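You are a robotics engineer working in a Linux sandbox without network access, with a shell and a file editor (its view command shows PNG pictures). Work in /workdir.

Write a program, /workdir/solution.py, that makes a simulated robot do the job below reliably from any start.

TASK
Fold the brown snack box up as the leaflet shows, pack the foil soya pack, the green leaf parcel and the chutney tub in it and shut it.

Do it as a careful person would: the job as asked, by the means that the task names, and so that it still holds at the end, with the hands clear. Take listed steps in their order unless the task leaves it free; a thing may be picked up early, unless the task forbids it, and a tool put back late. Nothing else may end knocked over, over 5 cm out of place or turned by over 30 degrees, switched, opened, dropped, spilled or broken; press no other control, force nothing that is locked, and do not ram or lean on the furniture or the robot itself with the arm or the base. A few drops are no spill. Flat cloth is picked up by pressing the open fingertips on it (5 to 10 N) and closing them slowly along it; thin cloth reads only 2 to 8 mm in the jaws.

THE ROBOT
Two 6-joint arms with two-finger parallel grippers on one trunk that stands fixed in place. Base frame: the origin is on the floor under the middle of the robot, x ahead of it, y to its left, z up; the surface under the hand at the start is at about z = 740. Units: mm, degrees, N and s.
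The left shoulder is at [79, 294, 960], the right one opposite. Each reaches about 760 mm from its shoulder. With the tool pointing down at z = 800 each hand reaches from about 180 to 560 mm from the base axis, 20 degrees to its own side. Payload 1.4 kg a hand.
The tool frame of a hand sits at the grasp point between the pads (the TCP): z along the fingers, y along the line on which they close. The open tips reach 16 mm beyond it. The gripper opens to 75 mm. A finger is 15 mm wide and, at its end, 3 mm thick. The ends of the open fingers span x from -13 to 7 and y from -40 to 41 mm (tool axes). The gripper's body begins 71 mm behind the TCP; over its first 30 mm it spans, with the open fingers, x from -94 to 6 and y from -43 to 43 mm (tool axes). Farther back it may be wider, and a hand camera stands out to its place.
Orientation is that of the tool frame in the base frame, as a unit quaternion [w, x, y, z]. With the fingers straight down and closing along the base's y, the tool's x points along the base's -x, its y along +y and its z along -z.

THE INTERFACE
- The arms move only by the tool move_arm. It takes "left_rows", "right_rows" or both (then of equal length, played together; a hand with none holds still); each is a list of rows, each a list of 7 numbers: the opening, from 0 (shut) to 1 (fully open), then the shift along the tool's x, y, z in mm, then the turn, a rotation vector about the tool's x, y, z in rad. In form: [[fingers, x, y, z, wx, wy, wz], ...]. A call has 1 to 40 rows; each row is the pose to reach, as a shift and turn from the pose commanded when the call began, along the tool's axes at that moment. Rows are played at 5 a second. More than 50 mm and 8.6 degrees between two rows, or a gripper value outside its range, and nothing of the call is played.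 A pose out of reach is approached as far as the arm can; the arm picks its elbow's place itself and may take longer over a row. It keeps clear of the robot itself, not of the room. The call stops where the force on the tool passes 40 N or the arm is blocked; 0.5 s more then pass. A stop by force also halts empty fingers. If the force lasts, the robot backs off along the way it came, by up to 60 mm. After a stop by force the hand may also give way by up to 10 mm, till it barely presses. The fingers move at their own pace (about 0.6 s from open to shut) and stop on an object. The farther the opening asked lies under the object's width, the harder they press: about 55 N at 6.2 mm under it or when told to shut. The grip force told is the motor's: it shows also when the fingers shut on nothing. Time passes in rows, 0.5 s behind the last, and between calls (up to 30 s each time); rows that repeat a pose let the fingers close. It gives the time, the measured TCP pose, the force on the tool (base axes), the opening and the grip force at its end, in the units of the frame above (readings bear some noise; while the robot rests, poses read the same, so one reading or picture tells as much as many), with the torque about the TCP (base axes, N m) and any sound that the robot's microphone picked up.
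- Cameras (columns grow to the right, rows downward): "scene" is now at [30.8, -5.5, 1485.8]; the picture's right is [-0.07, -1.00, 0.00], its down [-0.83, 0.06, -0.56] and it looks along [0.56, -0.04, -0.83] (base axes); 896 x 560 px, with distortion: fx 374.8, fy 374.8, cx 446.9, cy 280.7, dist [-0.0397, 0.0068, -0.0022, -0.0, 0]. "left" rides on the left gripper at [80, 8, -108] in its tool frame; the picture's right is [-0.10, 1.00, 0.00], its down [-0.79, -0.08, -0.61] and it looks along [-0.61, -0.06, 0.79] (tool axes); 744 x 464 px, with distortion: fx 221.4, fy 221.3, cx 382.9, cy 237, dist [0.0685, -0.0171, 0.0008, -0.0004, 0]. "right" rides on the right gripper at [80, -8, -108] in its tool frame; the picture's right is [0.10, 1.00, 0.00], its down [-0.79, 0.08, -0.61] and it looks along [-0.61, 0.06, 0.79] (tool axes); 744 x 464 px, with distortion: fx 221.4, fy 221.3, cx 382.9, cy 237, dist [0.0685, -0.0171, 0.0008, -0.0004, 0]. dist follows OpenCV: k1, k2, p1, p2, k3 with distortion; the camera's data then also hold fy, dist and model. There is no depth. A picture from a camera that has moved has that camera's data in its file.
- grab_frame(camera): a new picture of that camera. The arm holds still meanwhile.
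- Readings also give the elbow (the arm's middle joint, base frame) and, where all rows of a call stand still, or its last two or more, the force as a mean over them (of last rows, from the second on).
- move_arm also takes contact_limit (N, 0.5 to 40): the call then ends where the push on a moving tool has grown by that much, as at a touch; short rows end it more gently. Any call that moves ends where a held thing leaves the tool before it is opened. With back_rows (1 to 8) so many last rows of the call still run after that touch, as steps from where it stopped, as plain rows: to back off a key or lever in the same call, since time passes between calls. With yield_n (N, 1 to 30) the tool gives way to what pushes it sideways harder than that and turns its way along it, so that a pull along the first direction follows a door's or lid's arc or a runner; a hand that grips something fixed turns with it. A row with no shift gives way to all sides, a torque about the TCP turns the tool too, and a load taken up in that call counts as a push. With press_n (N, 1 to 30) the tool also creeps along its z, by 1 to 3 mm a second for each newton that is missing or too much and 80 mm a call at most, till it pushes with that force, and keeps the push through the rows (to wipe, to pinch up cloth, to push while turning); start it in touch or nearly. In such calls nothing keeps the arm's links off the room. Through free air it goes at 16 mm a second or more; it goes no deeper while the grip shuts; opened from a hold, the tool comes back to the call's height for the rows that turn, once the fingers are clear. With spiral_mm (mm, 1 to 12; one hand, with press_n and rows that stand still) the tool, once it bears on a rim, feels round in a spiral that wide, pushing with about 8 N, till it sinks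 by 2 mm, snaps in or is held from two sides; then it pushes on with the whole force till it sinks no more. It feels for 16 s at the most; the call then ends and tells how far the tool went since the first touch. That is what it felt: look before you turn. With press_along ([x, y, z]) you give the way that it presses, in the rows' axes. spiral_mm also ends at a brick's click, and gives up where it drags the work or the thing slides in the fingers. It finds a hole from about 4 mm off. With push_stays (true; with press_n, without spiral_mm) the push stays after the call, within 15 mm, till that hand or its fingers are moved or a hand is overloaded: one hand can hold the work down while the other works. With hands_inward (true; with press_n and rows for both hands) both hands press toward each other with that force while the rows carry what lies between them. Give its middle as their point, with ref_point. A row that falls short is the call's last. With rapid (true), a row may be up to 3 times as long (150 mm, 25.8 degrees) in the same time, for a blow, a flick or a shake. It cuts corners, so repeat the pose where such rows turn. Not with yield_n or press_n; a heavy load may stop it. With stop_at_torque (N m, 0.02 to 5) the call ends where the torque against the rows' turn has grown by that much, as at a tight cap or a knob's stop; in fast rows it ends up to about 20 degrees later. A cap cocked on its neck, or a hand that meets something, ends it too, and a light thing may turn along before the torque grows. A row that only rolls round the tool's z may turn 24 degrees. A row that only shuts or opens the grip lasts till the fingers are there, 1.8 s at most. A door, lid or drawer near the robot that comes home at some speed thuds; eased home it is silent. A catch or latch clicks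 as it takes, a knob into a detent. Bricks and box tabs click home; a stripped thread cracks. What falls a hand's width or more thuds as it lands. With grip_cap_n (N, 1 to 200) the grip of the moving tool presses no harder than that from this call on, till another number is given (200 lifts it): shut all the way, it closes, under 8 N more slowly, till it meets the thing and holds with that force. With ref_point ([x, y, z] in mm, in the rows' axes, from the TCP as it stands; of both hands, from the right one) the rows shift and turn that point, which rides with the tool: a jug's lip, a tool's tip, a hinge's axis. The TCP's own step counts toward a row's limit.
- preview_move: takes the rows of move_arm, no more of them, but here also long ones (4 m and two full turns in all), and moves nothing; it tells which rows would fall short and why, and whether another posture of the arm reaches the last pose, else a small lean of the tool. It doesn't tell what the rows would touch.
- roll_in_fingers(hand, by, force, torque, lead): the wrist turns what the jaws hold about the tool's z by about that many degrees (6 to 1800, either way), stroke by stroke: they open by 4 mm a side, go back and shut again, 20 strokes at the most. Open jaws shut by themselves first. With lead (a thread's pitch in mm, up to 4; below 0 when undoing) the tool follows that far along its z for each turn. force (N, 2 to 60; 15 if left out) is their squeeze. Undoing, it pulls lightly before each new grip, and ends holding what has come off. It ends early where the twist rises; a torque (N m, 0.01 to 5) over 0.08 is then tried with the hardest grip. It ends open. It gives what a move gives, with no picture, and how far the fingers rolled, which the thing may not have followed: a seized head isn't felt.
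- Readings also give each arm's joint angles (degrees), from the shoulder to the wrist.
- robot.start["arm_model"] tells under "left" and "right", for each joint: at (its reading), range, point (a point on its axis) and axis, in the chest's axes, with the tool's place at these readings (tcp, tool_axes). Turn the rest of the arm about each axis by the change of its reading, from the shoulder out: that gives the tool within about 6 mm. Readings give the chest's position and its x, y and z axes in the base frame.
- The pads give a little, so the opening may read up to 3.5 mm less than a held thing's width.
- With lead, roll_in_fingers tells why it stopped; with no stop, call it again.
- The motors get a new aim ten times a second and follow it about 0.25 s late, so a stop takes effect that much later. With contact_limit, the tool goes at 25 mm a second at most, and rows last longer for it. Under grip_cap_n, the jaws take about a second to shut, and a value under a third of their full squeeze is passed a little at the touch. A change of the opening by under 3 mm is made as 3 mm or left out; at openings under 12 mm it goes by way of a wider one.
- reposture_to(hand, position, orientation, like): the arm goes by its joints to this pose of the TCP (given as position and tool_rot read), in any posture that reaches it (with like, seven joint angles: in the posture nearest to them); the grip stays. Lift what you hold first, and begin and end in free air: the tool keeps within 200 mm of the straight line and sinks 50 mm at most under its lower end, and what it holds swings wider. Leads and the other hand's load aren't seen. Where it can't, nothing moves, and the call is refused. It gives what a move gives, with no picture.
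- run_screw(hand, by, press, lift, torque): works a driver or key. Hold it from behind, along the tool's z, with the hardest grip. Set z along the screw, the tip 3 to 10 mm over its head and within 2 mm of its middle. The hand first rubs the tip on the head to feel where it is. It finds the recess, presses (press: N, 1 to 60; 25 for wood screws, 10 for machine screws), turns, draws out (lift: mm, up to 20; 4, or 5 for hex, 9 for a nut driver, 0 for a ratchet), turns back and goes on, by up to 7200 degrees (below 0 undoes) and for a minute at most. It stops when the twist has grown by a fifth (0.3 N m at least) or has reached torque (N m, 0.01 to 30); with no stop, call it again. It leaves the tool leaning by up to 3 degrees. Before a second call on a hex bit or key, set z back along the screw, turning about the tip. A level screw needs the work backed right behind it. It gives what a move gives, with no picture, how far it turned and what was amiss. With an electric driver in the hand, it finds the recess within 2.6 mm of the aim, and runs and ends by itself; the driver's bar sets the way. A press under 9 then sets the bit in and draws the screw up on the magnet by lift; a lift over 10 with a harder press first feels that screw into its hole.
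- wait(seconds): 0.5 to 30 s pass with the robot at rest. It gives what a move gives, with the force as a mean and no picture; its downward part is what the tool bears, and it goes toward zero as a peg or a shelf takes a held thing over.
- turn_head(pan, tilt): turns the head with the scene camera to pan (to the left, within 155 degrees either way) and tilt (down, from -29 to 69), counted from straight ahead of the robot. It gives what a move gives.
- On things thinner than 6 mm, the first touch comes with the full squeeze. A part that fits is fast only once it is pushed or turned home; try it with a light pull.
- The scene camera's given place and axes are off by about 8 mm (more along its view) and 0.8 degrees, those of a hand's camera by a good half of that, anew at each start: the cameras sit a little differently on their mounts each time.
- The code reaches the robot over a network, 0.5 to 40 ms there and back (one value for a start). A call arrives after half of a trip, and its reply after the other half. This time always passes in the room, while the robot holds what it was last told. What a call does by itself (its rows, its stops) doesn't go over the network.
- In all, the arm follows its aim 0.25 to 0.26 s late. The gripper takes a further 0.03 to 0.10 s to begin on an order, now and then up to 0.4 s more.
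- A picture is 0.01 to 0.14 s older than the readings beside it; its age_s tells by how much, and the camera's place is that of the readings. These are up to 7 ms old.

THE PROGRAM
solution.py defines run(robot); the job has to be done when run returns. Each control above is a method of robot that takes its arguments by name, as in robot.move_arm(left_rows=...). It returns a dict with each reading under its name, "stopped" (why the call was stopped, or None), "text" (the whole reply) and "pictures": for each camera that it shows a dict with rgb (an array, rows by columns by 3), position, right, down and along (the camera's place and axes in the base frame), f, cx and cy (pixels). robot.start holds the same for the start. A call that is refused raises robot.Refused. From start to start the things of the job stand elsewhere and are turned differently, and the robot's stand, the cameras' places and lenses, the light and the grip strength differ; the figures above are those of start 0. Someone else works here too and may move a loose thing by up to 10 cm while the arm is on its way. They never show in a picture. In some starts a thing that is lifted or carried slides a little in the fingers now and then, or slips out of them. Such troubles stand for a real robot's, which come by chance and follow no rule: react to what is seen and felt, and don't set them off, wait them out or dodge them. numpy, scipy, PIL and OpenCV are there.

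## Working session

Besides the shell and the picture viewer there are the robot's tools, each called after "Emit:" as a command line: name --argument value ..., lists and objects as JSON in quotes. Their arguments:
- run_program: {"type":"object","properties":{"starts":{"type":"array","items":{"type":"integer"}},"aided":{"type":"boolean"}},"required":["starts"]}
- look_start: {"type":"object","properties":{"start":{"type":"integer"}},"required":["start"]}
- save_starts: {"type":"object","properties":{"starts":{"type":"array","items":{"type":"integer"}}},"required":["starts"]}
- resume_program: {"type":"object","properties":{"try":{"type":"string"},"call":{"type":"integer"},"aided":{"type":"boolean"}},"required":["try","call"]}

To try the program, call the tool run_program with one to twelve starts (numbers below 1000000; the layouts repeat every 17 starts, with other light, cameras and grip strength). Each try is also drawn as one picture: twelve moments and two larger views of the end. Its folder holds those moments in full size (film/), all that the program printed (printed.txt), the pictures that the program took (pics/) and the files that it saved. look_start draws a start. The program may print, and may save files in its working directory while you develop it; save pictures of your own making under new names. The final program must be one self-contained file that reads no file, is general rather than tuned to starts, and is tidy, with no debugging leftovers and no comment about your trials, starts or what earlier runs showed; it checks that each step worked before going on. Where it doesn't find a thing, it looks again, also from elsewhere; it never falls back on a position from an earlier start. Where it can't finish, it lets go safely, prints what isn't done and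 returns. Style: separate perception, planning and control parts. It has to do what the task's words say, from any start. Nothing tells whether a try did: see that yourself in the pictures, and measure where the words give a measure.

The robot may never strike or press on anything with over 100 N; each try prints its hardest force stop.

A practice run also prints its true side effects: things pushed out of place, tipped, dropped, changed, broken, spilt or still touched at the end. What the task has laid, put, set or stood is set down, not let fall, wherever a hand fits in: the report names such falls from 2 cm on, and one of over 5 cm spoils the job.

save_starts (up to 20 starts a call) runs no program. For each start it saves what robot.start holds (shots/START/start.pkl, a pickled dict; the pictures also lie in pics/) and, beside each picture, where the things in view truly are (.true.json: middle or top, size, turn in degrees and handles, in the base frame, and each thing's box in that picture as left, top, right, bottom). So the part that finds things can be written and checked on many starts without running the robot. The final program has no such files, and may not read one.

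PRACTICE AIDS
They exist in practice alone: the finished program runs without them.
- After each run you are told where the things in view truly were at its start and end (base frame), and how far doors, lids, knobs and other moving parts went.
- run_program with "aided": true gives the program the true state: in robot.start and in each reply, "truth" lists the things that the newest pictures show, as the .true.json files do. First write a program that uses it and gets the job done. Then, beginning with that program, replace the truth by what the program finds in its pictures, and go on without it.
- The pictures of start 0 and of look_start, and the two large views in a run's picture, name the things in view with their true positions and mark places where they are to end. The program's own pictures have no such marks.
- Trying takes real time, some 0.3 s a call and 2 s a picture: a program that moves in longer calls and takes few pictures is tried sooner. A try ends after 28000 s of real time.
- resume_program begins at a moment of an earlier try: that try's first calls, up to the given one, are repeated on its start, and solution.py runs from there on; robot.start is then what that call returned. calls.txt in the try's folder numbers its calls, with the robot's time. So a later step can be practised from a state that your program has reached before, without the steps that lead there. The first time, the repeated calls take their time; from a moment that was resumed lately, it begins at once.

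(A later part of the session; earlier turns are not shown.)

```bash
cd /workdir; cat src/c_planning.py
```

```text
# ======================================================================================
# Planning: aims, free space, and the search for a way to carry out a manoeuvre
# ======================================================================================

FINGERS_DOWN = np.diag([-1.0, 1.0, -1.0])
TIP = np.array([0.0, 0.0, TIP_LENGTH])


def attitude(yaw, lean=0.0, toward=0.0):
    """Fingers down, turned by yaw, with the wrist leaning toward a compass direction.

    At yaw 0 the jaws close along y, the camera is on the -x side and the gripper's body on +x.
    """
    return rotation([-sin(toward), cos(toward), 0], lean) @ rotation(Z, yaw) @ FINGERS_DOWN


class Aim:
    """Where a point of the tool is to be, how the tool stands, its opening and what it exerts there.

    With `shut` the jaws squeeze what fills that opening. `box` is the box as it should be by then.
    With `touching` the fingers may be on the table, on flat card and on the panels and things named.
    """

    def __init__(self, place, R, opening=0.0, force=(0, 0, 0), point=TIP, moment=(0, 0, 0), shut=False, box=None,
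                 touching=None):
        self.place, self.R, self.opening = np.asarray(place, float), R, opening
        self.force, self.point, self.moment = np.array([force, point, moment], float)
        self.shut, self.box, self.touching = shut, box, touching

    @property
    def tool(self):
        return Pose(self.place - self.R @ self.point, self.R)

    def but(self, **changes):
        return Aim(**{**vars(self), **changes})

    def about(self, point):
        """The same pose, given by another point of the tool."""
        return self.but(place=self.tool(point), point=point)

    def shifted(self, shift, **changes):
        return self.but(place=self.place + shift, **changes)

    def relaxed(self, **changes):
        return self.but(force=(0, 0, 0), moment=(0, 0, 0), **changes)

    def opened(self, opening, **changes):
        return self.relaxed(opening=opening, shut=False, **changes)

    def backed(self, distance):
        return self.relaxed().shifted(-distance * self.R[:, 2])

    def lifted(self, height):
        return self.relaxed().shifted(height * Z)

    def landing(self):
        """The aims that set the tool down gently and then put this aim's load on."""
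        return [*map(self.lifted, (8, 4, 1.5, 0)), *[self.but(force=n * unit(self.force)) for n in (1, 2.5)], self]

    def within(self, frame):
        """This aim, given in a frame, as seen from outside that frame."""
        return self.but(place=frame(self.place), R=frame.R @ self.R, force=frame.R @ self.force,
                        moment=frame.R @ self.moment)

    def toward(self, other, share):
        turn, start = Pose(R=self.R).step_to(Pose(R=other.R))[3:], self.tool(other.point)
        return other.but(place=start + share * (other.place - start), R=self.R @ rotation(turn, share),
                         force=self.force + share * (other.force - self.force),
                         moment=self.moment + share * (other.moment - self.moment))


# Parked, the hands are out of the head's view of the table and their cameras look at it from the sides.
PARKING = {hand: Aim((270, 435 * SIDE[hand], 950), attitude(0, 31, 120 * SIDE[hand]), JAW_SPAN) for hand in HANDS}


def stacked(aims, field):
    return np.array([getattr(aim, field) for aim in aims], float)


def tool_poses(aims):
    return Pose([aim.tool.p for aim in aims], stacked(aims, "R"))


def ball_row(start, end, count):
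    return np.linspace(start, end, count, axis=-2)


FINGER_BALLS = np.vstack([ball_row([0, 1, 12, 4], [0, 2, -4, 5], 3), ball_row([-1, 4, -14, 7], [-9, 17, -58, 16], 4),
                          ball_row([-11, 2, 3, 3], [-19, 3, -8, 4], 2), [[-42, 16, -58, 15]],
                          ball_row([-27, 4, -20, 6], [-75, 12, -60, 14], 4)])
BODY_BALLS = np.vstack([[[x, y, -86, 19] for x in (-12, -44, -76) for y in (-26, 0, 26)],
                        ball_row([-44, 0, -120, 34], [-44, 0, -180, 34], 3),
                        ball_row([0, 0, -125, 10], [70, 0, -120, 10], 4), [[88, 0, -118, 27]]])
HAND_BALLS = np.vstack([FINGER_BALLS, FINGER_BALLS * [1, -1, 1, 1], BODY_BALLS])
RADII = np.r_[HAND_BALLS[:, 3], np.linspace(42, 36, 3), np.linspace(76, 42, 6), np.linspace(48, 68, 5)]
IS_FINGER = np.arange(len(RADII)) < 2 * len(FINGER_BALLS)
BELOW_ELBOW = np.arange(len(RADII)) < len(RADII) - 5
JAW_TRAVEL = (np.sign(HAND_BALLS[:, 1]) * IS_FINGER[:len(HAND_BALLS)] / 2)[:, None] * Y


def arm_balls(hand, tools, openings):
    """For a stack of tool poses, the centres of balls that cover fingers, gripper, camera and arm."""
    local = HAND_BALLS[:, :3] + openings[:, None, None] * JAW_TRAVEL
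    _, points, axes = arm_chain(hand, arm_joints(hand, tools)[0])
    _, shoulder, elbow, knuckle, wrist, _ = points.swapaxes(0, 1)
    hump = elbow + 30 * unit(np.cross(knuckle - elbow, axes[:, 1]))
    motor = knuckle + 0.84 * (wrist - knuckle) + 68 * unit(np.cross(wrist - knuckle, axes[:, 1]))
    return np.hstack([local @ tools.R.swapaxes(1, 2) + tools.p[:, None], ball_row(knuckle, motor, 3),
                      ball_row(hump, knuckle, 6), ball_row(shoulder, elbow, 5)])


def gaps_between(first, second):
    """The least distances between two stacks of arms."""
    squares = dot(first, first) + dot(second, second).swapaxes(1, 2) - 2 * first @ second.swapaxes(1, 2)
    return np.min(np.sqrt(np.abs(squares)) - RADII - RADII[:, None], axis=(1, 2))


class Room:
    """What the arms and the box have to keep clear of. Gaps are in mm beyond a safe distance."""

    STAND = Block(Pose((-50, 0, 449)), (400, 1400, 898))

    def __init__(self, calibrations):
        self.calibrations = calibrations
        self.table = self.box = None
        self.things = {}

    def without(self, names):
        room = copy(self)
        room.things = {name: thing for name, thing in self.things.items() if name not in names}
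        return room

    def hide_robot(self, picture, aims):
        """Mark the parts of the head's picture that the arms and their stand cover."""
        for hand, aim in aims.items():
            picture.hide(arm_balls(hand, tool_poses([aim]), stacked([aim], "opening"))[0], RADII)
        front, _, top = self.STAND.pose(self.STAND.size / 2)
        picture.hide(list(product(front - np.array([15, 60, 105]), range(-500, 501, 20), [top])), 32)

    def gaps(self, hand, aims, other_aims):
        """By kind of obstacle, the gap at each of a hand's aims while the other hand is at its own."""
        tools, openings, other = tool_poses(aims), stacked(aims, "opening"), OTHER[hand]
        q, margin = self.calibrations[hand].unbent_joints(tools)
        strain = load_strain(hand, q, *(stacked(aims, field) for field in ("point", "force", "moment")))
        commands = arm_chain(hand, q + 1.1 * strain)[0]
        balls, commanded = arm_balls(hand, tools, openings), arm_balls(hand, commands, openings)
        at_work = np.array([aim.touching is not None for aim in aims])[:, None] & IS_FINGER
        on_table_top = (stacked(aims, "force")[:, 2] < 0) & (stacked(aims, "place")[:, 2] < TABLE_Z + 2 * CARD)

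        def least(name, distances):
            spared = np.array([name in (aim.touching or ()) for aim in aims])[:, None]
            return np.where(at_work, np.where(spared, np.inf, 3 * (distances - RADII) + 8), distances - RADII).min(1)

        gaps = {"reach": np.minimum(2 * (margin - 4), 3 * arm_joints(hand, commands)[1]),
                "stand": (self.STAND.distances([balls, commanded]) - RADII)[..., BELOW_ELBOW].min((0, 2)) - 16,
                "table": np.where(at_work, np.inf, balls[..., 2] - RADII - TABLE_Z - CARD).min(1),
                "table's edge": np.where(on_table_top, -self.table.distances(stacked(aims, "place")) - 10, np.inf),
                "other arm": gaps_between(
                    commanded, arm_balls(other, tool_poses(other_aims), stacked(other_aims, "opening"))) - 20}
        gaps.update({name: least(name, thing.distances(balls)) for name, thing in self.things.items()})
        boxes = np.array([aim.box or self.box for aim in aims])
        distances = np.full((len(PANELS), *at_work.shape), np.inf)
        for box in set(boxes):
            found = box.distances(balls[boxes == box].reshape(-1, 3)).reshape(len(PANELS), -1, len(RADII))
            distances[:, boxes == box] = np.where(box.raised[:, None, None], found, np.inf)
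        return {**gaps, **{name: least(name, found) for name, found in zip(PANELS, distances)}}

    def clearances(self, hand, aims, other_aim):
        return np.min(list(self.gaps(hand, aims, [other_aim]).values()), 0)

    def box_gaps(self, boxes):
        """The gaps of the box itself. Where it is too near to something already, it may stay as near."""
        boxes = [self.box, *boxes]
        rims = np.array([COARSE_RIM.of(box)[0] for box in boxes])
        gaps = {name: thing.distances(rims).min(1) - 4 for name, thing in {**self.things, "stand": self.STAND}.items()}
        gaps["table's edge"] = 15 - self.table.distances([box.corners("base") for box in boxes]).max(1)
        return {"box and " + name: np.where(gap > gap[0] - 1, np.inf, gap - min(gap[0], 0)) for name, gap in gaps.items()}


def plan_swing(hand, start, end):
    """A path on which all joints turn evenly, lifted where it would sag below a straight line."""
    first, last = arm_joints(hand, start.tool)[0], arm_joints(hand, end.tool)[0]
    count = 2 + int(np.max(np.abs(last - first) / [5, 5, 6, 8, 8, 8]))
    shares = np.arange(1, count) / count
    tools = arm_chain(hand, first + shares[:, None] * (last - first))[0]
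    tools.p[:, 2] = np.maximum(tools.p[:, 2], (1 - shares) * start.tool.p[2] + shares * end.tool.p[2])
    return [end.relaxed(place=p + R @ TIP, R=R, point=TIP) for p, R in zip(tools.p, tools.R)] + [end]


def plan_transit(room, hand, start, end, other_aim):
    """A free path between two aims: direct, or by way of poses that are higher up or farther out."""
    def clearance(aims):
        return room.clearances(hand, [aim.relaxed(touching=None, box=end.box) for aim in aims], other_aim).min()

    needed = min(clearance([start, end]), 15) - 8
    direct = plan_swing(hand, start, end)
    generator, best = np.random.default_rng(0), (clearance(direct), direct)
    for attempt in range(1, 200):
        if best[0] >= needed:
            break
        spread = min(1.0, 0.3 + attempt / 30)
        ways = [direct[len(direct) // 2]] if attempt % 2 else [start.relaxed(opening=end.opening), end]
        ways = [way.shifted(spread * generator.uniform([-60, -90, 0], [110, 90, 130]),
                            R=rotation(Y, -spread * generator.uniform(0, 30)) @ way.R) for way in ways]
        path = [aim for a, b in zip([start] + ways, ways + [end]) for aim in plan_swing(hand, a, b)]
        best = max(best, (clearance(path), path), key=lambda option: option[0])
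    if best[0] < min(needed, 0) - 6:
        raise Failed(f"there is no free way for the {hand} hand")
    return best[1]


def plan_views(room, hand, count):
    """Varied poses from which a hand's camera sees much of the flat blank's outline."""
    outline, middle = room.box.pose(outline_samples(12.0)[0]), room.box.pose([0, -40, 0])
    generator, views = np.random.default_rng(0), []
    for _ in range(4000):
        place = generator.uniform([250, -330, 810], [580, 330, 900])
        aim = Aim(place, attitude(*generator.uniform([-170, 0, 0], [170, 50, 360])), JAW_SPAN)
        sight = unit(aim.tool.inverse()(outline) - [80, 0, -108])
        seen = (sight @ [-0.61, 0, 0.79] > 0.62) & (sight @ [0.79, 0, 0.61] > -0.1) & (sight[:, 0] < 0.08)
        if seen.mean() > 0.5 and np.linalg.norm(place - middle) < 340 + max(0, -SIDE[hand] * middle[1] - 150):
            views.append(aim)
    joints, margins = arm_joints(hand, tool_poses(views))
    usable = np.flatnonzero((margins > 12) & (room.clearances(hand, views, PARKING[OTHER[hand]]) > 25))
    chosen, weighted = list(usable[:1]), joints * [3, 1, 1, 1, 1.5, 0.5]
    while len(chosen) < min(count, len(usable)):
        chosen.append(usable[np.linalg.norm(weighted[usable, None] - weighted[chosen], axis=2).min(1).argmax()])
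    return [views[index] for index in sorted(chosen, key=lambda index: -joints[index, 5])]


class Rehearsal:
    """Stands in for the arms while a manoeuvre is thought through, and notes where they would go."""

    def __init__(self):
        self.aims, self.visits, self.needs = dict(PARKING), {hand: [] for hand in HANDS}, {}

    def move(self, routes, **_):
        for leg in zip(*routes.values()):
            self.aims.update(zip(routes, leg))
            for hand in routes:
                self.visits[hand].append((self.aims[hand], self.aims[OTHER[hand]]))

    def go(self, hand, *aims, **_):
        self.move({hand: aims})

    def unloaded(self, hand):
        return self.aims[hand].relaxed()

    def miss(self, _):
        return np.zeros(3)

    def moved_things(self, _):
        return set()

    def locate(self, _, item):
        return item

    def need(self, **gaps):
        self.needs.update(gaps)

    def ignore(self, *_, **__):
        """What does not lead a hand anywhere plays no part in a rehearsal."""

    reach = grasp = go
    settle = loosen = wait = confirm = clicked = ignore

    def least_gaps(self, room):
        found = [room.gaps(hand, *zip(*visits)) for hand, visits in self.visits.items() if visits]
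        found.append(room.box_gaps({aim.box or room.box for visits in self.visits.values() for aim, _ in visits}))
        least = {}
        for name, gap in [entry for gaps in [*found, self.needs] for entry in gaps.items()]:
            least[name] = min(least.get(name, np.inf), np.min(gap))
        return least


class Near:
    """A setting that may stray from its best value, within a range and at a cost for each unit."""

    def __init__(self, best, low, high, cost):
        self.best, self.low, self.high, self.span, self.cost = best, low, high, high - low, cost

    def nearest(self, value):
        return float(np.clip(round(value), self.low, self.high))


class Plan:
    """A manoeuvre with all its settings, rated by their cost and by the room that it leaves."""

    AMPLE_GAP = 12.0

    def __init__(self, room, manoeuvre, settings, cost):
        self.manoeuvre, self.settings, self.box = manoeuvre, settings, room.box
        if "box_x" in settings:
            self.box = room.box.moved(on_table(settings["box_x"], settings["box_y"], settings["box_yaw"]))
        rehearsal = Rehearsal()
        self.outcome = self.run(rehearsal) or self.box
        self.gaps = rehearsal.least_gaps(room)
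        self.clearance = min(self.gaps.values())
        self.penalty = cost + sum(0.6 * max(0, self.AMPLE_GAP - gap) + 4 * max(0, -gap) for gap in self.gaps.values())

    def run(self, arms):
        """Gives the box as the manoeuvre should leave it, or None if that is as before."""
        settings = {name: value for name, value in self.settings.items() if not name.startswith("box_")}
        return self.manoeuvre(arms, self.box, **settings)

    def __lt__(self, other):
        return self.penalty < other.penalty


def station(x, y, yaw):
    """Options that leave it to the search where the box is to stand."""
    return {"box_x": Near(x, 300, 470, 0.03), "box_y": Near(y, -150, 70, 0.03), "box_yaw": Near(yaw, -45, 45, 0.08)}


class Search:
    """Searches a manoeuvre's settings: each option is a fixed value, a tuple of alternatives or a `Near`."""

    def __init__(self, room, manoeuvre, options):
        self.room, self.manoeuvre = room, manoeuvre
        self.ranges = {name: option for name, option in options.items() if isinstance(option, Near)}
        self.choices = {name: option if isinstance(option, tuple) else [getattr(option, "best", option)]
                        for name, option in options.items()}
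        self.generator = np.random.default_rng(0)

    def rated(self, settings):
        cost = sum(near.cost * abs(settings[name] - near.best) for name, near in self.ranges.items())
        return Plan(self.room, self.manoeuvre, settings, cost)

    def first_plans(self):
        return [self.rated(dict(zip(self.choices, values))) for values in product(*self.choices.values())]

    def changed(self, plan, values):
        return self.rated({**plan.settings, **{name: self.ranges[name].nearest(value) for name, value in values}})

    def improved(self, plan, effort, spread):
        """Vary a few settings at a time and keep what is better."""
        for _ in range(effort * len(self.ranges)):
            names = self.generator.permutation(list(self.ranges))[:self.generator.integers(1, 5)]
            values = [self.generator.normal(plan.settings[name], spread * self.ranges[name].span) for name in names]
            plan = min(plan, self.changed(plan, zip(names, values)))
        return plan

    def evolved(self, plan):
        """Vary all settings together, each round in the ways that did best before. Slow, but finds narrow gaps."""
        middle = np.array([plan.settings[name] for name in self.ranges], float)
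        scatter = np.diag([(near.span / 4)**2 for near in self.ranges.values()])
        for _ in range(70):
            draws = self.generator.multivariate_normal(middle, scatter, 20)
            best = sorted(self.changed(plan, zip(self.ranges, values)) for values in draws)[:5]
            steps = np.array([[other.settings[name] for name in self.ranges] for other in best]) - middle
            middle, scatter = middle + steps.mean(0), 0.8 * scatter + 0.25 * steps.T @ steps / len(steps)
            plan = min(plan, best[0])
        return plan


def find_plan(room, manoeuvre, like=None, /, **options):
    """The best way found to carry out a manoeuvre. The settings of a plan `like` it are tried as well."""
    search = Search(room, manoeuvre, {**(manoeuvre.__kwdefaults__ or {}), **options})
    plans = search.first_plans()
    if like:
        plans.append(search.rated({name: like.settings[name] for name in search.choices}))
    for count, effort, spread in ((8, 2, 0.4), (3, 6, 0.25), (1, 12, 0.12), (1, 6, 0.04)):
        plans.sort()
        if plans[0].penalty > 2:
            plans[:count] = [search.improved(plan, effort, spread) for plan in plans[:count]]
    for plan in sorted(plans)[:4]:
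        if "box_x" in options and min(plans).clearance < -2:
            plans.append(search.evolved(plan))
    return min(plans)
```

```bash
cd /workdir; cat src/d_manoeuvres.py
```

```text
# ======================================================================================
# Planning: the manoeuvres
#
# Each takes the arms (or a rehearsal), the box as it stands and the settings found by the search.
# Creases spring back by nearly half, so each is bent far past its place and held there for a while.
# ======================================================================================

EITHER_WAY = (90, -90)
PINCHED_CARD, PINCHED_WALL = 2.5, 9.0
ROLLED = {"front wall": 90, "wall top": 82, "inner wall": 98}
DOUBLE_WALL = (*FRONT_STRIP, "left front ear", "right front ear")
WORK_ZONE = Block(on_table(375, -155, 0), (410, 660, 1000))
SLOTS = {SOYA: (-36, 13, 77), LEAF: (43, 13, 103), TUB: (7, -56, 0)}  # u, v and turn in the box


class Grip:
    """A way for a hand to stand across a crease: jaws closing across it, wrist tilted along it."""

    def __init__(self, name, yaw, tilt, along, touching=None):
        self.name, self.yaw, self.tilt, self.along = name, yaw, tilt, along
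        self.touching = touching or carried_by([name])
        self.R = rotation(X, tilt) @ attitude(yaw)

    def aim(self, box, place, angle, opening, force=(0, 0, 0), point=TIP, moment=0.0):
        """An aim in the crease's frame (outward, up), with the jaws' faces parallel to a panel at `angle`."""
        return Aim((place[0], 0, place[1]), rotation(Y, 90 - angle) @ self.R, opening, force, point, -moment * Y,
                   box=box, touching=self.touching).within(box.crease(self.name, self.along))

    def tip(self, offset=0.0):
        """The lowest corner of the fingers' ends, `offset` toward the finger on the box's inside."""
        return np.array([6.0 * np.clip(self.tilt * self.yaw / 450, -1, 1), np.sign(self.yaw) * offset, TIP_LENGTH])

    def face(self, box, name):
        """Maps points of the flat blank on a panel into the crease's frame."""
        return box.crease(self.name, self.along).inverse() @ box.placement(name)

    def pinch(self, box, angle, radius, press=0.0, moment=0.0):
        place = (radius * cos(angle), CARD / 2 + radius * sin(angle))
        aim = self.aim(box.folded({self.name: angle}), place, angle, PINCHED_CARD, moment=moment)
        return aim.but(force=-press * Z, shut=True)


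def handle(box, along, tilt=0, height=14):
    """The aim that holds the box by its finished front wall."""
    return Grip("front wall", -90, tilt, along, DOUBLE_WALL).aim(box, (-3.5, height), 90, PINCHED_WALL).but(shut=True)


def approach(arms, hand, aim):
    arms.reach(hand, aim)
    arms.settle(hand)
    arms.confirm(hand)


def take_hold(arms, box, hand, aim, opening, distance=50):
    ready = aim.opened(opening, box=box)
    approach(arms, hand, ready.backed(distance))
    arms.go(hand, ready, step=12)
    arms.settle(hand, tolerance=2.5)
    arms.grasp(hand, aim.relaxed(), cap=45)


def release(arms, hand, aim, opening=30, distance=55):
    free = aim.opened(opening)
    arms.go(hand, *[aim.relaxed()] * 3, free, hold=2)
    arms.go(hand, free.backed(distance), step=14)


def steady(arms, box, hand, spot, press, lean, swing, roll):
    """Hold the box down with the fingertips on a spot of flat card."""
    heading = SIDE[hand] * (90 + swing)
    aim = Aim(box.pose((*spot, CARD)), attitude(heading + roll, lean, heading), 14, -press * Z, box=box, touching=())
    aim = aim.but(point=TIP - np.clip(aim.R[2] * 12, -1, 1) * [6, aim.opening / 2 + 2, 0])
    approach(arms, hand, aim.lifted(70))
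    arms.go(hand, *aim.landing(), step=16)
    return aim


def lift_off(arms, hand, box):
    aim = arms.unloaded(hand).but(box=box)
    arms.go(hand, aim, aim.lifted(70), step=14)


def drag(arms, box, *, goal, hand=HANDS, across=Near(-60, -125, 0, 0.02), along=Near(-60, -80, 20, 0.05),
         lean=Near(10, 5, 45, 0.1), swing=Near(70, -20, 120, 0.02), roll=(180, 90, -90), percent=Near(100, 30, 100, 0.8)):
    """Draw the flat blank toward a place with the fingertips pressed on it."""
    shift = (goal.p - box.pose.p) * percent / 100
    aim = steady(arms, box, hand, (across, along), 8, lean, swing, roll)
    route = [aim.shifted(share * shift, force=aim.force + 5 * unit(shift), box=box.moved(box.pose.shifted(share * shift)))
             for share in np.linspace(0, 1, 5)]
    arms.go(hand, *route, step=8)
    lift_off(arms, hand, route[-1].box)
    return route[-1].box


def slide(arms, box, *, goal, wall, hand=HANDS, yaw=EITHER_WAY, tilt=Near(0, -45, 45, 0.1),
          along=Near(0, -50, 50, 0.04), angle=Near(85, 60, 100, 0.1), percent=Near(100, 30, 100, 0.8)):
    """Take the box by a raised wall and slide it toward a pose."""
    way = box.pose.step_to(goal) * percent / 100
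    stages = [box.moved(box.pose.nudged(share * way)) for share in np.linspace(0, 1, 6)]
    if wall == "front wall":
        route = [handle(stage, 0.6 * along, tilt, height=28) for stage in stages]
    else:
        in_line = [name for name in carried_by([wall]) if name == wall or box.angles[name] < 45]
        route = [Grip(wall, yaw, tilt, along, in_line).pinch(stage, angle, 26) for stage in stages]
    take_hold(arms, box, hand, route[0], 40 + max(0, min(angle - box.angles[wall], 30)))
    arms.go(hand, *route[1:], step=12, turn=3)
    arms.settle(hand, along=[X, Y], tolerance=3)
    release(arms, hand, arms.unloaded(hand), 40)
    return stages[-1]


def pry(arms, box, *, name, dip=2.5, hand=HANDS, yaw=EITHER_WAY, tilt=Near(0, -25, 25, 0.3),
        along=Near(0, -35, 35, 0.1), lean=Near(45, 24, 45, 1.0)):
    """Lift a side by its edge: one fingertip holds the base down and the other pad carries the edge."""
    grip, rest, length = Grip(name, yaw, tilt, along), max(box.angles[name], 0), PANELS[name].length
    inset = min(68 - length * cos(rest), 30)
    stance = 90 - dip - abs(tilt) / 10 if rest < 8 else 87.5  # the outer finger must not ride up on flat card

    def straddling(width, press=17):
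        return grip.aim(box, (width / 2 + 1.5 - inset, CARD / 2), stance, width, -press * Z, grip.tip())

    def rise(angle):
        return min(0.9, sin(rest) + inset / length * sin(angle))

    def leaning(angle):
        width = inset * cos(angle) + length * np.sqrt(1 - rise(angle)**2) - 3
        return grip.aim(box, (-inset, CARD), 90 + angle, width, -29 * Z, grip.tip(width / 2 + 1.5)).but(shut=True)

    approach(arms, hand, straddling(JAW_SPAN).backed(length * sin(rest) + 22))
    arms.go(hand, *straddling(JAW_SPAN).landing(), step=14)
    arms.go(hand, straddling(JAW_SPAN, 28), straddling(inset - 1.5 + length * cos(rest), 28).but(shut=True), hold=3,
            grip_cap_n=16 if rest < 8 else 12)
    arms.go(hand, *map(leaning, np.linspace(0, lean, 5)[1:]), turn=4, step=8)
    here = arms.unloaded(hand)
    eased = here.about(grip.tip(here.opening / 2 + 1.5)).but(force=-7 * Z)
    free = eased.opened(JAW_SPAN, point=grip.tip(JAW_SPAN / 2 + 1.5))
    arms.go(hand, eased, free.lifted(4), free.backed(40).lifted(15), step=14)
    return box.folded({name: 90 - acos(rise(lean))})


def crease_over(arms, box, *, name, hand=HANDS, yaw=EITHER_WAY, tilt=Near(0, -25, 25, 0.3),
                along=Near(0, -35, 35, 0.1), lean=Near(40, 30, 45, 0.3)):
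    """Bend a raised side far inward: one fingertip stands on the base and the other finger closes toward it."""
    grip = Grip(name, yaw, tilt, along)

    def stroke(angle, opening, push=0):
        return grip.aim(box, (-46, CARD), 90 + angle, opening, (-push, 0, -27), grip.tip(opening / 2 + 1.5))

    astride = stroke(0, JAW_SPAN).shifted(14 * box.crease(name).R[:, 0])
    approach(arms, hand, astride.backed(68))
    arms.go(hand, astride.backed(24), *stroke(2, JAW_SPAN).landing(), step=14, grip_cap_n=25)
    arms.go(hand, *[stroke(share * lean, JAW_SPAN - 22 * share, 3 * share) for share in np.linspace(0, 1, 8)[1:]],
            *[stroke(lean, opening, min(5, opening / 6)) for opening in (46, 39, 32, 25, 18, 12, 7)])
    arms.wait(18)
    arms.go(hand, stroke(lean, 7).but(force=-12 * Z), *[stroke(lean, opening).lifted(5) for opening in (20, 35, 50, 65)],
            stroke(10, JAW_SPAN).backed(8), stroke(10, JAW_SPAN).backed(70))
    return box.folded({name: 89})


def fold_ear(arms, box, *, name, spot, yaw=EITHER_WAY, tilt=Near(90, 60, 105, 0.15), lead=Near(0, 0, 25, 0.2),
             peak=Near(162, 140, 162, 1.5), lean=Near(25, 5, 45, 0.1), swing=Near(20, -30, 55, 0.03),
             roll=(180, 90, -90)):
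    """Pinch an ear from above and turn it far inward, while the other hand holds the box down."""
    hand = "left" if "front" in name else "right"
    down, rest = -np.sign(box.crease(name).R[2, 1]), box.angles[name]
    grip, start = Grip(name, yaw, down * tilt, -8 * down), rest + lead
    steady(arms, box, OTHER[hand], (0, spot), 12, lean, swing, roll)
    take_hold(arms, box, hand, grip.pinch(box, start, 40), min(JAW_SPAN, 40 + 120 * sin(lead)))
    arms.go(hand, *[grip.pinch(box, start + share * (peak - start), 40, 3, 0.1 * share)
                    for share in np.linspace(0, 1, 8)[1:]])
    arms.wait(15)
    route = [grip.pinch(box, 90 + share * (peak - 90), 40, 3 * share, 0.1 * share) for share in (0.66, 0.33, 0)]
    arms.go(hand, *route)
    release(arms, hand, route[-1])
    lift_off(arms, OTHER[hand], route[-1].box)
    return route[-1].box


def roll_front_wall(arms, box, *, tilt=Near(-32, -42, -15, 0.15), along=Near(42, 25, 50, 0.15),
                    first_tilt=Near(-18, -30, 10, 0.1), side_yaw=EITHER_WAY, side_tilt=Near(15, -30, 45, 0.1),
                    side_along=Near(-20, -55, 30, 0.05), top_yaw=(-26, 26, 154, 206), top_turn=Near(0, -6, 6, 0.05),
                    top_tilt=Near(0, -20, 20, 0.3), top_lean=Near(8, 0, 22, 0.3), top_along=Near(-55, -62, -20, 0.05)):
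    """Raise the front wall and roll its inner half over the ears; hold it so while the tabs are pressed home."""
    lifter = Grip("front wall", -90, first_tilt, 10, DOUBLE_WALL)
    clamp = Grip("front wall", -90, tilt, along, DOUBLE_WALL)
    side = Grip("left side", side_yaw, side_tilt, side_along, ["left side"])
    top = Grip("front wall", top_yaw + top_turn, top_tilt, top_along, DOUBLE_WALL)
    wall, curl = box.angles["front wall"], box.angles["wall top"] + box.angles["inner wall"]
    rolled, holding = box.folded(ROLLED), side.pinch(box, 90, 24, 20, 0.1)

    def pushing(grip, angles, radius, angle, opening, push, pull=0):
        stage = box.folded(dict(zip(FRONT_STRIP, angles)))
        face = grip.face(stage, "inner wall")
        return grip.aim(stage, face((0, INNER_V + radius, 0))[::2], angle, opening, face.R @ [0, pull, push],
                        grip.tip(opening / 2 + 2))

    def shoving(grip, angle, lean, radius, push):
        place = radius * np.array([cos(angle), sin(angle)])
        return grip.aim(box.folded({"front wall": angle}), place, lean, 45, -push * X, grip.tip(-22.5))

    def against_holder(route, **options):
        braced = [holding.but(force=holding.force - 0.6 * aim.force * [1, 1, 0], box=aim.box) for aim in route]
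        arms.move({"left": route, "right": braced}, **options)

    lying = box.corners("inner wall")[:, 2].max() < TABLE_Z + 25
    if curl > 70 and not lying:
        route = [shoving(lifter, wall - 25, 45, 42, 0), shoving(lifter, (wall + 90) / 2, 42, 42, 2),
                 shoving(lifter, 90, 42, 42, 4), shoving(clamp, 90, 65, 42, 4), shoving(clamp, 90, 88, 38, 3)]
    else:
        route = [lifter.aim(box, (distance, 2), 48, 0, point=lifter.tip(-3)) for distance in (124, 92)]
        route += [pushing(lifter, (90 * share, 10, 8), max(28, 40 - 24 * share), 45 + 35 * share, 0, 3)
                  for share in np.linspace(0, 1, 8)[1:]]
        route += [pushing(clamp, *stage) for stage in (
            ((90, 35, 15), 30, 85, 20, 6, 1), ((90, 60, 15), 32, 85, 35, 7, 1), ((88, 85, 20), 34, 85, 70, 8, 1),
            ((88, 90, 45), 36, 88, 65, 11, 5))]
    approach(arms, "left", route[0].lifted(40))
    arms.go("left", route[0], step=12)
    arms.settle("left")
    take_hold(arms, box, "right", holding, 34)
    if lying:  # tip the box, so that a finger fits under the wall
        arms.go("right", side.pinch(box, 90, 24).lifted(34), step=10)
    arms.go("left", route[1], step=8)
    arms.move({"left": [route[2]], "right": [holding.relaxed()]}, step=8)
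    against_holder(route[2:], step=10, grip_cap_n=200)
    squeezing = clamp.aim(rolled, (-3.5, 18), 90, PINCHED_WALL, -4 * Z, clamp.tip()).but(shut=True)
    for opening, reach, height, press in ((45, 28, 20, 12), (30, 24, 18, 8)):
        against_holder([clamp.aim(rolled, (-reach, height), 90, opening, -press * Z, clamp.tip(opening / 2))], hold=2)
    against_holder([squeezing], hold=4)
    arms.loosen("left")  # a hard grip would keep the inner wall from sliding down
    release(arms, "right", arms.unloaded("right"))
    ahead = box.pose.R[:, 1]
    pressing = top.aim(rolled, (-8, 58), 90 + top_lean, 18).shifted(-dot(arms.miss("left"), ahead) * ahead)
    arms.reach("right", pressing.lifted(30))
    arms.go("right", pressing.lifted(10), step=12)
    arms.settle("right")
    arms.go("right", *pressing.but(force=-4 * Z).landing(), hold=2)
    for press in (14, 20, 25, 29, 32, 34):
        if not arms.clicked(2) and arms.miss("right")[2] < 12:
            arms.loosen("left")
            arms.go("right", pressing.but(force=-press * Z), hold=2)
    arms.go("right", pressing, pressing.lifted(50), step=14)
    release(arms, "left", arms.unloaded("left"), 40)
    return rolled


def raise_back_wall(arms, box, *, tilt=Near(0, -35, 35, 0.1), along=Near(0, -25, 25, 0.1), peak=Near(86, 65, 86, 0.6)):
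    """Roll the empty box over onto its back wall and back again: that bends this crease and not the lid's."""
    crease = box.crease("back wall")

    def rolled(angle, load):
        stage = box.moved(turn_about(crease.p, crease.R[:, 1], angle) @ box.pose).folded({"back wall": angle})
        return handle(stage, along, tilt, 20).but(force=-3 * load * sin(angle) * Z, moment=0.3 * load * crease.R[:, 1])

    sprung, angles = box.folded({"back wall": 0.4 * peak}), np.linspace(0, peak, 8)
    take_hold(arms, box, "right", rolled(0, 0), 40, 55)
    arms.go("right", *[rolled(angle, 1) for angle in angles[1:]])
    arms.wait(2)
    arms.go("right", *[rolled(angle, angle / peak) for angle in angles[-2::-1]])
    release(arms, "right", rolled(0, 0).but(box=sprung), 40)
    return sprung


def fold_lid_panel(arms, box, *, name, tilt, along, lead, swing, turn, peak, seconds, yaw=EITHER_WAY,
                   radius=Near(28, 24, 34, 0.5), handle_along=Near(-20, -30, 20, 0.03)):
    """Pinch a wing or the flap and turn it inward. To keep it in reach, the lid swings and the box turns along."""
    grip, rest = Grip(name, yaw, tilt, along, (name, "lid")), box.angles[name]
    pliant = box.folded({"flap": box.angles["flap"] - 15 * (name != "flap")})

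    def stage(share, lift):
        turned = pliant.moved(box.pose @ Pose(R=rotation(Z, share * turn)))
        raised = turned.folded({"back wall": box.angles["back wall"] + lift * swing})
        return grip.pinch(raised, rest + lead + share * (peak - rest - lead), radius, moment=0.2 * lift)

    def follow(route):
        arms.move({"right": route, "left": [handle(aim.box, handle_along).but(force=-4 * Z) for aim in route]})

    sprung = stage(max(0, (0.56 * peak - rest - lead) / max(peak - rest - lead, 1)), 0)
    take_hold(arms, box, "left", handle(box, handle_along), 40, 60)
    arms.go("left", handle(box, handle_along).but(force=-4 * Z))
    take_hold(arms, pliant, "right", stage(0, 0).but(place=grip.pinch(box, rest + lead / 4, radius).place), 48, 38)
    follow([stage(share, share) for share in (0.25, 0.5, 0.75, 1)])
    arms.wait(seconds)
    follow([stage(0.75, 0.75), sprung])
    release(arms, "right", sprung, 30, 42)
    release(arms, "left", arms.unloaded("left"), 40, 60)
    return box.moved(sprung.box.pose).folded({name: 0.56 * peak})


def shut_lid(arms, box, *, tilt=Near(10, -10, 25, 0.2), along=Near(-15, -40, 10, 0.1), fork_tilt=Near(10, -15, 20, 0.2),
             fork_along=Near(12, -10, 30, 0.15), stop_angle=Near(52, 46, 62, 0.3), stop_tilt=Near(0, -20, 20, 0.1)):
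    """The right hand sweeps the lid over; the left takes it by lid and flap and tucks the flap in.

    Meanwhile the other hand's fingertips stand on the table and keep the box from sliding away.
    """
    sweeper = Grip("back wall", 90, tilt, along)
    fork = Grip("back wall", 90, fork_tilt, fork_along, (*LID_PARTS, *DOUBLE_WALL))
    front = Grip("front wall", -90, stop_tilt, -along, DOUBLE_WALL)
    wall, lid, flap = (box.angles[name] for name in ("back wall", "lid", "flap"))
    ahead, behind = (box.moved(box.pose @ Pose(shift * Y)) for shift in (4, 0))  # pushed against each stop

    def sweeping(wall, lid, distance, angle, push=0.0):
        stage = box.folded({"back wall": wall, "lid": lid})
        face = sweeper.face(stage, "lid")
        return sweeper.aim(stage, face((0, LID_V - distance, -2))[::2], angle, 0, face.R @ (push * Z), sweeper.tip())

    def tucking(at, gape, flap, push=0.0, press=1.0, depth=33):
        stage = at.folded({"back wall": 90, "lid": 90 - gape, "flap": flap})
        on_lid = fork.face(stage, "lid")((0, FLAP_V + 26, 0))[::2]
        span = on_lid - fork.face(stage, "flap")((0, FLAP_V - depth, 0))[::2]
        opening = np.hypot(*span)
        return fork.aim(stage, on_lid, 90 + atan2(span[1], span[0]), opening, (push, 0, -press), fork.tip(-opening / 2))

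    steep = max(wall, 66 - lid)
    sweep = [sweeping(steep, lid + 4, 120, 45), sweeping(steep, lid + 4, 75, 45)]
    sweep += [sweeping(angle, lid + 8, 75, 50, 1.2) for angle in np.linspace(steep, 90, 3)[1:]]
    closing = [sweeping(90, angle, 75, 60, 2) for angle in np.linspace(min(lid + 8, 64), 64, 5)[1:]]
    if wall + lid < 60:
        entry = [sweeper.aim(box, (radius, 25), 45, 0, point=sweeper.tip()) for radius in (245, 195)]
        entry += [sweeping(wall, lid, 145, 45), sweeping((wall + steep) / 2, lid + 2, 135, 45)]
    else:
        entry = [sweeping(wall - 25, lid, 130, 45).but(box=box)]
    stop = front.aim(box, (8, 0), stop_angle, 0, -14 * Z, front.tip())
    approach(arms, "left", stop.backed(60))
    arms.go("left", *stop.landing(), step=14)
    approach(arms, "right", entry[0])
    arms.go("right", *entry, *sweep, step=14)
    arms.wait(15)
    arms.go("right", *closing, step=12)
    arms.go("left", stop.relaxed(), stop.backed(70))
    ready = tucking(ahead, 29, flap - 10, press=0, depth=42)
    arms.reach("left", ready.backed(40))
    arms.settle("left")
    arms.go("left", ready, tucking(ahead, 22, flap - 5, depth=38), step=10)
    held = ahead.folded({"back wall": 90, "lid": 68})
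    stop = sweeper.aim(held, (7, 0), 55, 0, -14 * Z, sweeper.tip())
    arms.go("right", closing[-1].backed(25), *[sweeper.aim(held, place, 55, 0, point=sweeper.tip())
                                             for place in ((40, 80), (19, 20))], *stop.landing(), step=14)
    for stage in ((21, 78, 1), (20, 92, 2.5), (18, 108, 4), (13, 106, 4, 3), (9, 100, 3, 4, 22), (5, 95, 1, 4, 11)):
        arms.go("left", tucking(ahead, *stage), step=8, hold=1, grip_cap_n=20)
    shut = behind.folded({"back wall": 90, "lid": 91, "flap": 88})
    arms.go("left", fork.aim(shut, (-139, 55), 90, 24, -8 * Z, fork.tip(-12)), step=8, hold=3)
    lift_off(arms, "left", shut)
    arms.go("right", stop.relaxed(box=shut), stop.backed(70).but(box=shut))
    return shut


def item_grip(box, item, yaw, lean, opening):
    return Aim((0, 0, 7), attitude(yaw, lean, yaw), opening, box=box, touching=(item.name,)).within(item.foot)


def pick_up(arms, box, *, item, hand, yaw, lean):
    """Take a thing gently across its width, centred on it by the hand's camera."""
    opening = min(JAW_SPAN, item.width + 24)
    approach(arms, hand, item_grip(box, item, yaw, lean, opening).lifted(36))
    aim = item_grip(box, arms.locate(hand, item), yaw, lean, opening)
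    arms.go(hand, aim.lifted(24), aim, step=10)
    arms.settle(hand)
    arms.grasp(hand, aim.but(opening=item.width, shut=True), cap=5)


def put_down(arms, box, hand, goal, yaw, lean):
    """Carry what the hand holds to its goal and set it down; or back, if something else was moved meanwhile."""
    height = 78 if box.raised.any() else 34
    origin, end = arms.unloaded(hand), item_grip(box, goal, yaw, lean, goal.width).but(shut=True)
    way = [origin.lifted(height), *plan_swing(hand, origin.lifted(height), end.lifted(height))]
    arms.go(hand, way[0], step=12, hold=1, carrying=True)
    arms.go(hand, *way, carrying=True)
    if arms.moved_things(hand) - {goal.name}:
        arms.go(hand, *way[::-1], carrying=True)
        end = origin
    arms.settle(hand, carrying=True)
    arms.go(hand, end.lifted(1.5), step=8, carrying=True)
    free = end.opened(goal.width + 7)
    arms.go(hand, free, hold=3)
    arms.go(hand, free.lifted(height + 5), step=12)


def set_aside(arms, box, *, room, item, y, x=(500, 440, 380, 320), x_shift=Near(0, -35, 35, 0.02),
              turn=Near(0, -60, 60, 0.08), hand=HANDS, flip=(0, 180), spin=Near(0, -90, 90, 0),
              lean=Near(0, -48, 48, 0.15)):
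    """Move a thing to where it is out of the way and in easy reach of the left hand."""
    goal, yaw = Item(item.name, on_table(x + x_shift, y, turn)), flip + spin * (item.name == TUB)
    others = [thing.distances(goal.outline).min() for name, thing in room.things.items() if name != item.name]
    arms.need(edge=-room.table.distances(goal.outline).max() - 8, zone=WORK_ZONE.distances(goal.outline).min() + 10,
              spacing=min(others + [box.distances(goal.outline).min()]) - 10,
              nearness=490 - np.hypot(*(goal.foot.p - arm_root("left"))[:2]))
    pick_up(arms, box, item=item, hand=hand, yaw=yaw, lean=lean)
    put_down(arms, box, hand, goal, yaw, lean)


def rake(arms, box, *, room, item, hand=HANDS, roll=(0, 90, -90), lean=Near(25, 0, 60, 0.25),
         swing=Near(0, -40, 40, 0.02), veer=Near(0, -80, 80, 0.15), aside=Near(0, -35, 35, 0.2),
         stroke=Near(70, 30, 70, 0.15)):
    """Draw a thing that lies too far away to be grasped toward the left hand's side."""
    way = rotation(Z, veer) @ unit(([380, 300, 0] - item.foot.p) * [1, 1, 0])
    along = item.foot.R[:, 0]
    line = item.pose.p + aside * (item.name != TUB) * along - np.arange(0, 100, 2)[:, None] * way
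    behind = line[np.argmax(item.distances(line) > 12)] * [1, 1, 0] + (TABLE_Z + 7) * Z
    heading = atan2(*(arm_root(hand) - behind)[1::-1]) + swing
    start = Aim(behind, attitude(heading + 180 + roll, lean, heading), 24 * (roll == 0), box=box, touching=(item.name,))
    track = np.vstack([item.outline + share * (stroke - 8) * way for share in (0.5, 1)])
    for name, thing in {**room.things, "box": box}.items():
        if name != item.name:
            now = thing.distances(item.outline).min()
            arms.need(**{"raked to " + name: thing.distances(track).min() - min(now - 8, 8)})
    approach(arms, hand, start.lifted(36))
    arms.go(hand, start, start.shifted(stroke * way), start.shifted((stroke - 10) * way).lifted(6), step=7)
    arms.go(hand, start.shifted((stroke - 10) * way).lifted(50))


def pack(arms, box, *, item, flip=(0, 180), end=(0, 180), spin=Near(0, -90, 90, 0), lean=Near(0, -32, 32, 0.25)):
    u, v, turn = SLOTS[item.name]
    yaw = flip + spin * (item.name == TUB)
    pick_up(arms, box, item=item, hand="left", yaw=yaw, lean=lean)
    put_down(arms, box, "left", Item(item.name, box.pose @ Pose((u, v, CARD), rotation(Z, turn + end - yaw))), yaw, lean)
```

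```bash
cd /workdir; cat src/e_control.py
```

```text
# ======================================================================================
# Control
# ======================================================================================

class Interrupted(Failed):
    """A manoeuvre was broken off: a move stopped early, a grasp missed or something was not in its place."""


def read_pose(reply, hand):
    w, x, y, z = reply[hand + "_tool_rot"]
    return Pose(reply[hand + "_position"], Rotation.from_quat([x, y, z, w]).as_matrix())


class Arm:
    """Turns aims into commands for one soft arm, allowing for its calibration, friction and load."""

    GIVE = np.array([0.06, 0.06, 0.06, 0.1, 0.1, 0.1])  # bending that the motors do not read

    def __init__(self, hand, reply):
        self.hand = hand
        self.command = read_pose(reply, hand)
        self.calibration = ArmCalibration(hand, self.command.inverse() @ Picture(reply["pictures"][hand]).camera)
        self.friction = np.array([0.2, 0.6, 0.5, 0.35, 0.35, 0.3])  # degrees by which each joint trails
        self.drift, self.trim = np.zeros(6), np.zeros(3)
        self.read(reply)
        self.aim = Aim(self.command(TIP), self.command.R, self.width)

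    def read(self, reply):
        self.q = arm_joints(self.hand, read_pose(reply, self.hand))[0]
        self.width, self.squeeze = float(reply[self.hand + "_gripper_width"]), float(reply[self.hand + "_grip_force"])

    @property
    def strain(self):
        """How far each joint is held back from its command by something other than friction."""
        strain = arm_joints(self.hand, self.command)[0] - self.q
        return strain - np.clip(strain, -self.friction, self.friction)

    @property
    def pose(self):
        return self.calibration.true_pose(self.q - self.GIVE * self.strain)

    def commands(self, path):
        """The poses and openings to command so that the tool follows a path of aims."""
        commands, before = [], self.calibration.joints_for(self.aim.tool)
        for aim in path:
            q = self.calibration.joints_for(aim.tool)
            self.drift = np.clip(self.drift + (q - before) / 0.3, -1, 1)
            strain = load_strain(self.hand, q, aim.point, aim.force, aim.moment)
            ahead = q + strain * (1 + self.GIVE) + self.drift * self.friction
            pose = arm_chain(self.hand, np.clip(ahead, *JOINT_RANGE.T))[0]
            commands.append((pose.shifted(self.trim), 0.0 if aim.shut else aim.opening))
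            before, self.aim = q, aim
        return commands

    def rows(self, commands):
        steps = [(opening, self.command.step_to(pose)) for pose, opening in commands]
        self.command = commands[-1][0]
        return [[float(np.clip(opening / JAW_SPAN, 0, 1)), *step[:3].tolist(), *np.radians(step[3:]).tolist()]
                for opening, step in steps]

    def miss(self):
        """The shift that would bring the aimed point of the tool to its place."""
        return self.aim.place - self.pose(self.aim.point)

    def unloaded(self):
        """The aim that leaves the tool where it is, exerting nothing."""
        self.aim, self.trim = self.aim.shifted(self.trim), np.zeros(3)
        return self.aim.relaxed(place=self.pose(self.aim.point), R=self.pose.R,
                                opening=self.width if self.aim.shut else self.aim.opening)

    def rest_where_it_is(self):
        self.aim, self.drift = self.unloaded(), np.zeros(6)

    def learn_friction(self):
        """After a move through free air, the joints trail by their friction alone."""
        trail = arm_joints(self.hand, self.command)[0] - self.q
        self.friction = np.clip(self.friction + 0.15 * self.drift * (trail - self.drift * self.friction), 0.1, 1.5)


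class Arms:
    """Moves both arms through aims. It offers a manoeuvre the same methods as a rehearsal does."""

    def __init__(self, robot):
        self.robot = robot
        self.arm = {hand: Arm(hand, robot.start) for hand in HANDS}
        self.room = Room({hand: arm.calibration for hand, arm in self.arm.items()})
        self.head_error = Pose()
        self.landmarks = {}
        self.clicks = 0
        self.slack = set()  # the hands whose load a stop has taken off

    def __getitem__(self, hand):
        return self.arm[hand]

    def note(self, reply):
        for arm in self.arm.values():
            arm.read(reply)
        self.clicks += str(reply.get("heard")).count("click")
        return reply

    def picture(self, camera):
        data = self.robot.grab_frame(camera=camera)["pictures"][camera]
        if camera in HANDS:
            return Picture(data, self[camera].calibration.camera(self[camera].q))
        picture = Picture(data)
        picture.camera = picture.camera @ self.head_error
        self.room.hide_robot(picture, {hand: arm.aim for hand, arm in self.arm.items()})
        return picture

    def jump(self, hand, aim):
        """Go by the joints through free air; this also sets the command anew."""
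        arm = self[hand]
        pose = arm_chain(hand, arm.calibration.joints_for(aim.tool))[0]
        x, y, z, w = Rotation.from_matrix(pose.R).as_quat().tolist()
        self.note(self.robot.reposture_to(hand=hand, position=pose.p.tolist(), orientation=[w, x, y, z]))
        arm.command, arm.aim, arm.trim = pose, aim, np.zeros(3)

    def play(self, paths, carrying=False, **options):
        """Play paths of aims. After a stop that does no harm, the rest follows."""
        todo = [dict(zip(paths, step)) for step in zip(*(self[hand].commands(path) for hand, path in paths.items()))]
        at_work = all(path[-1].shut or path[-1].force.any() for path in paths.values())
        interruptions = 0
        while todo:
            todo = self.in_short_rows(todo)
            rows = {hand + "_rows": self[hand].rows([step[hand] for step in todo[:40]]) for hand in todo[0]}
            reply = self.note(self.robot.move_arm(**rows, **options))
            trouble = reply["stopped"] or "; ".join(f"{key}: {reply[key]}" for key in reply if "out of reach" in key)
            if not trouble:
                todo = todo[40:]
                continue
            idle = {hand: (arm.command, 0.0 if arm.aim.shut else arm.aim.opening)
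                    for hand, arm in self.arm.items() if hand not in todo[0] and arm.aim is not PARKING[hand]}
            for hand, arm in self.arm.items():
                arm.command = read_pose(reply, hand)
            self.slack, interruptions = set(HANDS), interruptions + 1
            row, short = re.search(r"row (\d+)", trouble), re.search(r"short by ([\d.]+) mm", trouble)
            played = min(int(row[1]) if row else 40, len(todo))
            shifted = "left the tool" in trouble and not carrying
            strained = "blocked" in trouble and at_work and not carrying and played == min(40, len(todo))
            if interruptions > 8 or not (shifted or strained or short and float(short[1]) <= 8):
                for arm in self.arm.values():
                    arm.rest_where_it_is()
                raise Interrupted(trouble)
            todo = [{**idle, **step} for step in todo[played - shifted:]] or [idle] * len(idle)

    def in_short_rows(self, steps):
        """Steps (a pose and an opening for each hand), split where one is too long or takes up a load again."""
        rows, before = [], {hand: (self[hand].command, None) for hand in steps[0]}
        for step in steps:
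            ways = {hand: before[hand][0].step_to(pose) for hand, (pose, _) in step.items()}
            parts = 1 + int(max(max(np.linalg.norm(w[:3]) / 47, np.linalg.norm(w[3:]) / 8.2) for w in ways.values()))
            ease = 3 if self.slack & set(step) else 1
            rows += [{hand: (before[hand][0].nudged(share * ways[hand]), step[hand][1]) for hand in step}
                     for share in np.linspace(0, 1, ease * parts + 1)[1:]**ease]
            before, self.slack = step, self.slack - set(step)
        return rows

    def move(self, routes, step=25.0, turn=6.0, hold=0, **options):
        """Lead each hand through its list of aims; the hands reach their n-th aims together."""
        paths = {hand: [self[hand].aim] for hand in routes}
        for leg in zip(*routes.values()):
            pairs = [(paths[hand][-1], aim) for hand, aim in zip(routes, leg)]
            count = 1
            for start, end in pairs:
                change = start.tool.step_to(end.tool)
                load = np.linalg.norm((end.force - start.force) / [2.5, 2.5, 6])
                count = max(count, np.linalg.norm(change[:3]) / step + load, np.linalg.norm(change[3:]) / turn + load)
            count = int(np.ceil(count))
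            for path, (start, end) in zip(paths.values(), pairs):
                path += [start.toward(end, (k + 1) / count) for k in range(count)]
        self.play({hand: path[1:] + path[-1:] * hold for hand, path in paths.items()}, **options)

    def go(self, hand, *aims, **options):
        self.move({hand: aims}, **options)

    def settle(self, hand, along=(X, Y, Z), tolerance=1.5, carrying=False):
        """Work off what is left between the aim and the true place, unless something is in the way."""
        arm, along, trim = self[hand], np.array(along), self[hand].trim
        for _ in range(5):
            if np.abs(along @ arm.miss()).max() < tolerance:
                return
            arm.trim = np.clip(arm.trim + 0.7 * along @ arm.miss() @ along, -12, 12)
            self.play({hand: [arm.aim]}, carrying)
        if np.abs(along @ arm.miss()).max() > 2 * tolerance:
            arm.trim = (arm.trim + trim) / 2

    def reach(self, hand, aim):
        """Set the jaws and go to an aim through free air."""
        arm = self[hand]
        if arm.aim.shut or abs(arm.aim.opening - aim.opening) > 2:
            self.go(hand, arm.aim.about(TIP).opened(aim.opening), grip_cap_n=200)
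        arm.aim, arm.trim = arm.aim.shifted(arm.trim), np.zeros(3)
        self.play({hand: plan_transit(self.room, hand, arm.aim, aim, self[OTHER[hand]].aim)})

    def grasp(self, hand, aim, cap):
        self.go(hand, aim, hold=6, grip_cap_n=cap)
        if not max(0.8, aim.opening - 8) < self[hand].width < aim.opening + 8:
            raise Interrupted(f"the {hand} hand missed its grasp")

    def loosen(self, hand):
        """Open the jaws just so far that they no longer squeeze what they hold."""
        arm = self[hand]
        for opening in arm.width + np.array([1.3, 1.7, 2.1, 2.6]):
            if arm.squeeze > 12:
                self.go(hand, arm.aim.but(opening=opening, shut=False), hold=8)

    def unloaded(self, hand):
        return self[hand].unloaded()

    def miss(self, hand):
        return self[hand].miss()

    def wait(self, seconds):
        self.note(self.robot.wait(seconds=seconds))

    def clicked(self, times):
        return self.clicks >= times

    def need(self, **_):
        """What a manoeuvre needs has been seen to in its rehearsal."""

    def moved_things(self, hand):
        """The names of the things in whose places this hand's camera or the head's sees the bare table."""
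        moved = set()
        for picture in (self.picture(hand), self.picture("scene")):
            for name, points in self.landmarks.items():
                seen_from_above = unit(picture.camera.p - points)[:, 2] > 0.45
                if picture.shows("bare table", points)[seen_from_above].sum() >= 4:
                    moved.add(name)
        return moved

    def confirm(self, hand):
        """Make sure that nothing was moved while the hand was on its way."""
        moved = self.moved_things(hand)
        if moved:
            raise Interrupted(f"the {moved.pop()} has moved")

    def locate(self, hand, item):
        """A thing's place as the camera of the hand above it sees it."""
        seen = find_items(self.picture(hand), self.room.table).get(item.name)
        if not seen:
            return item
        step = item.foot.step_to(seen.foot)
        if np.hypot(*step[:2]) > 16 or abs(wrap(step[5], 180)) > 14:
            raise Interrupted(f"the {item.name} has moved")
        return Item(item.name, item.foot.nudged([*step[:2], 0, 0, 0, wrap(step[5], 180)]))

    def back_out(self):
        """Take all load off, let go and draw both hands back from where they are."""
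        for hand, arm in self.arm.items():
            if arm.aim.touching is not None:
                with suppress(Interrupted):
                    self.go(hand, arm.unloaded())
        for hand, arm in self.arm.items():
            for way in (-arm.pose.R[:, 2], Z, unit(Z + SIDE[hand] * Y)):
                with suppress(Interrupted):
                    if arm.aim.touching is not None:
                        free = arm.unloaded().opened(min(JAW_SPAN, arm.width + 22 * arm.aim.shut))
                        self.go(hand, free, hold=2, grip_cap_n=40)
                        self.go(hand, free.shifted(60 * way + 15 * Z, touching=None), step=12)

    def park(self):
        away = [hand for hand in HANDS if self[hand].aim is not PARKING[hand]]
        for hand in sorted(away, key=lambda hand: -SIDE[hand] * self[hand].aim.place[1]):
            try:
                self.reach(hand, PARKING[hand])
            except Interrupted:
                self.go(hand, self.unloaded(hand).lifted(50), step=12)
                self.reach(hand, PARKING[hand])
            self.jump(hand, PARKING[hand])
```

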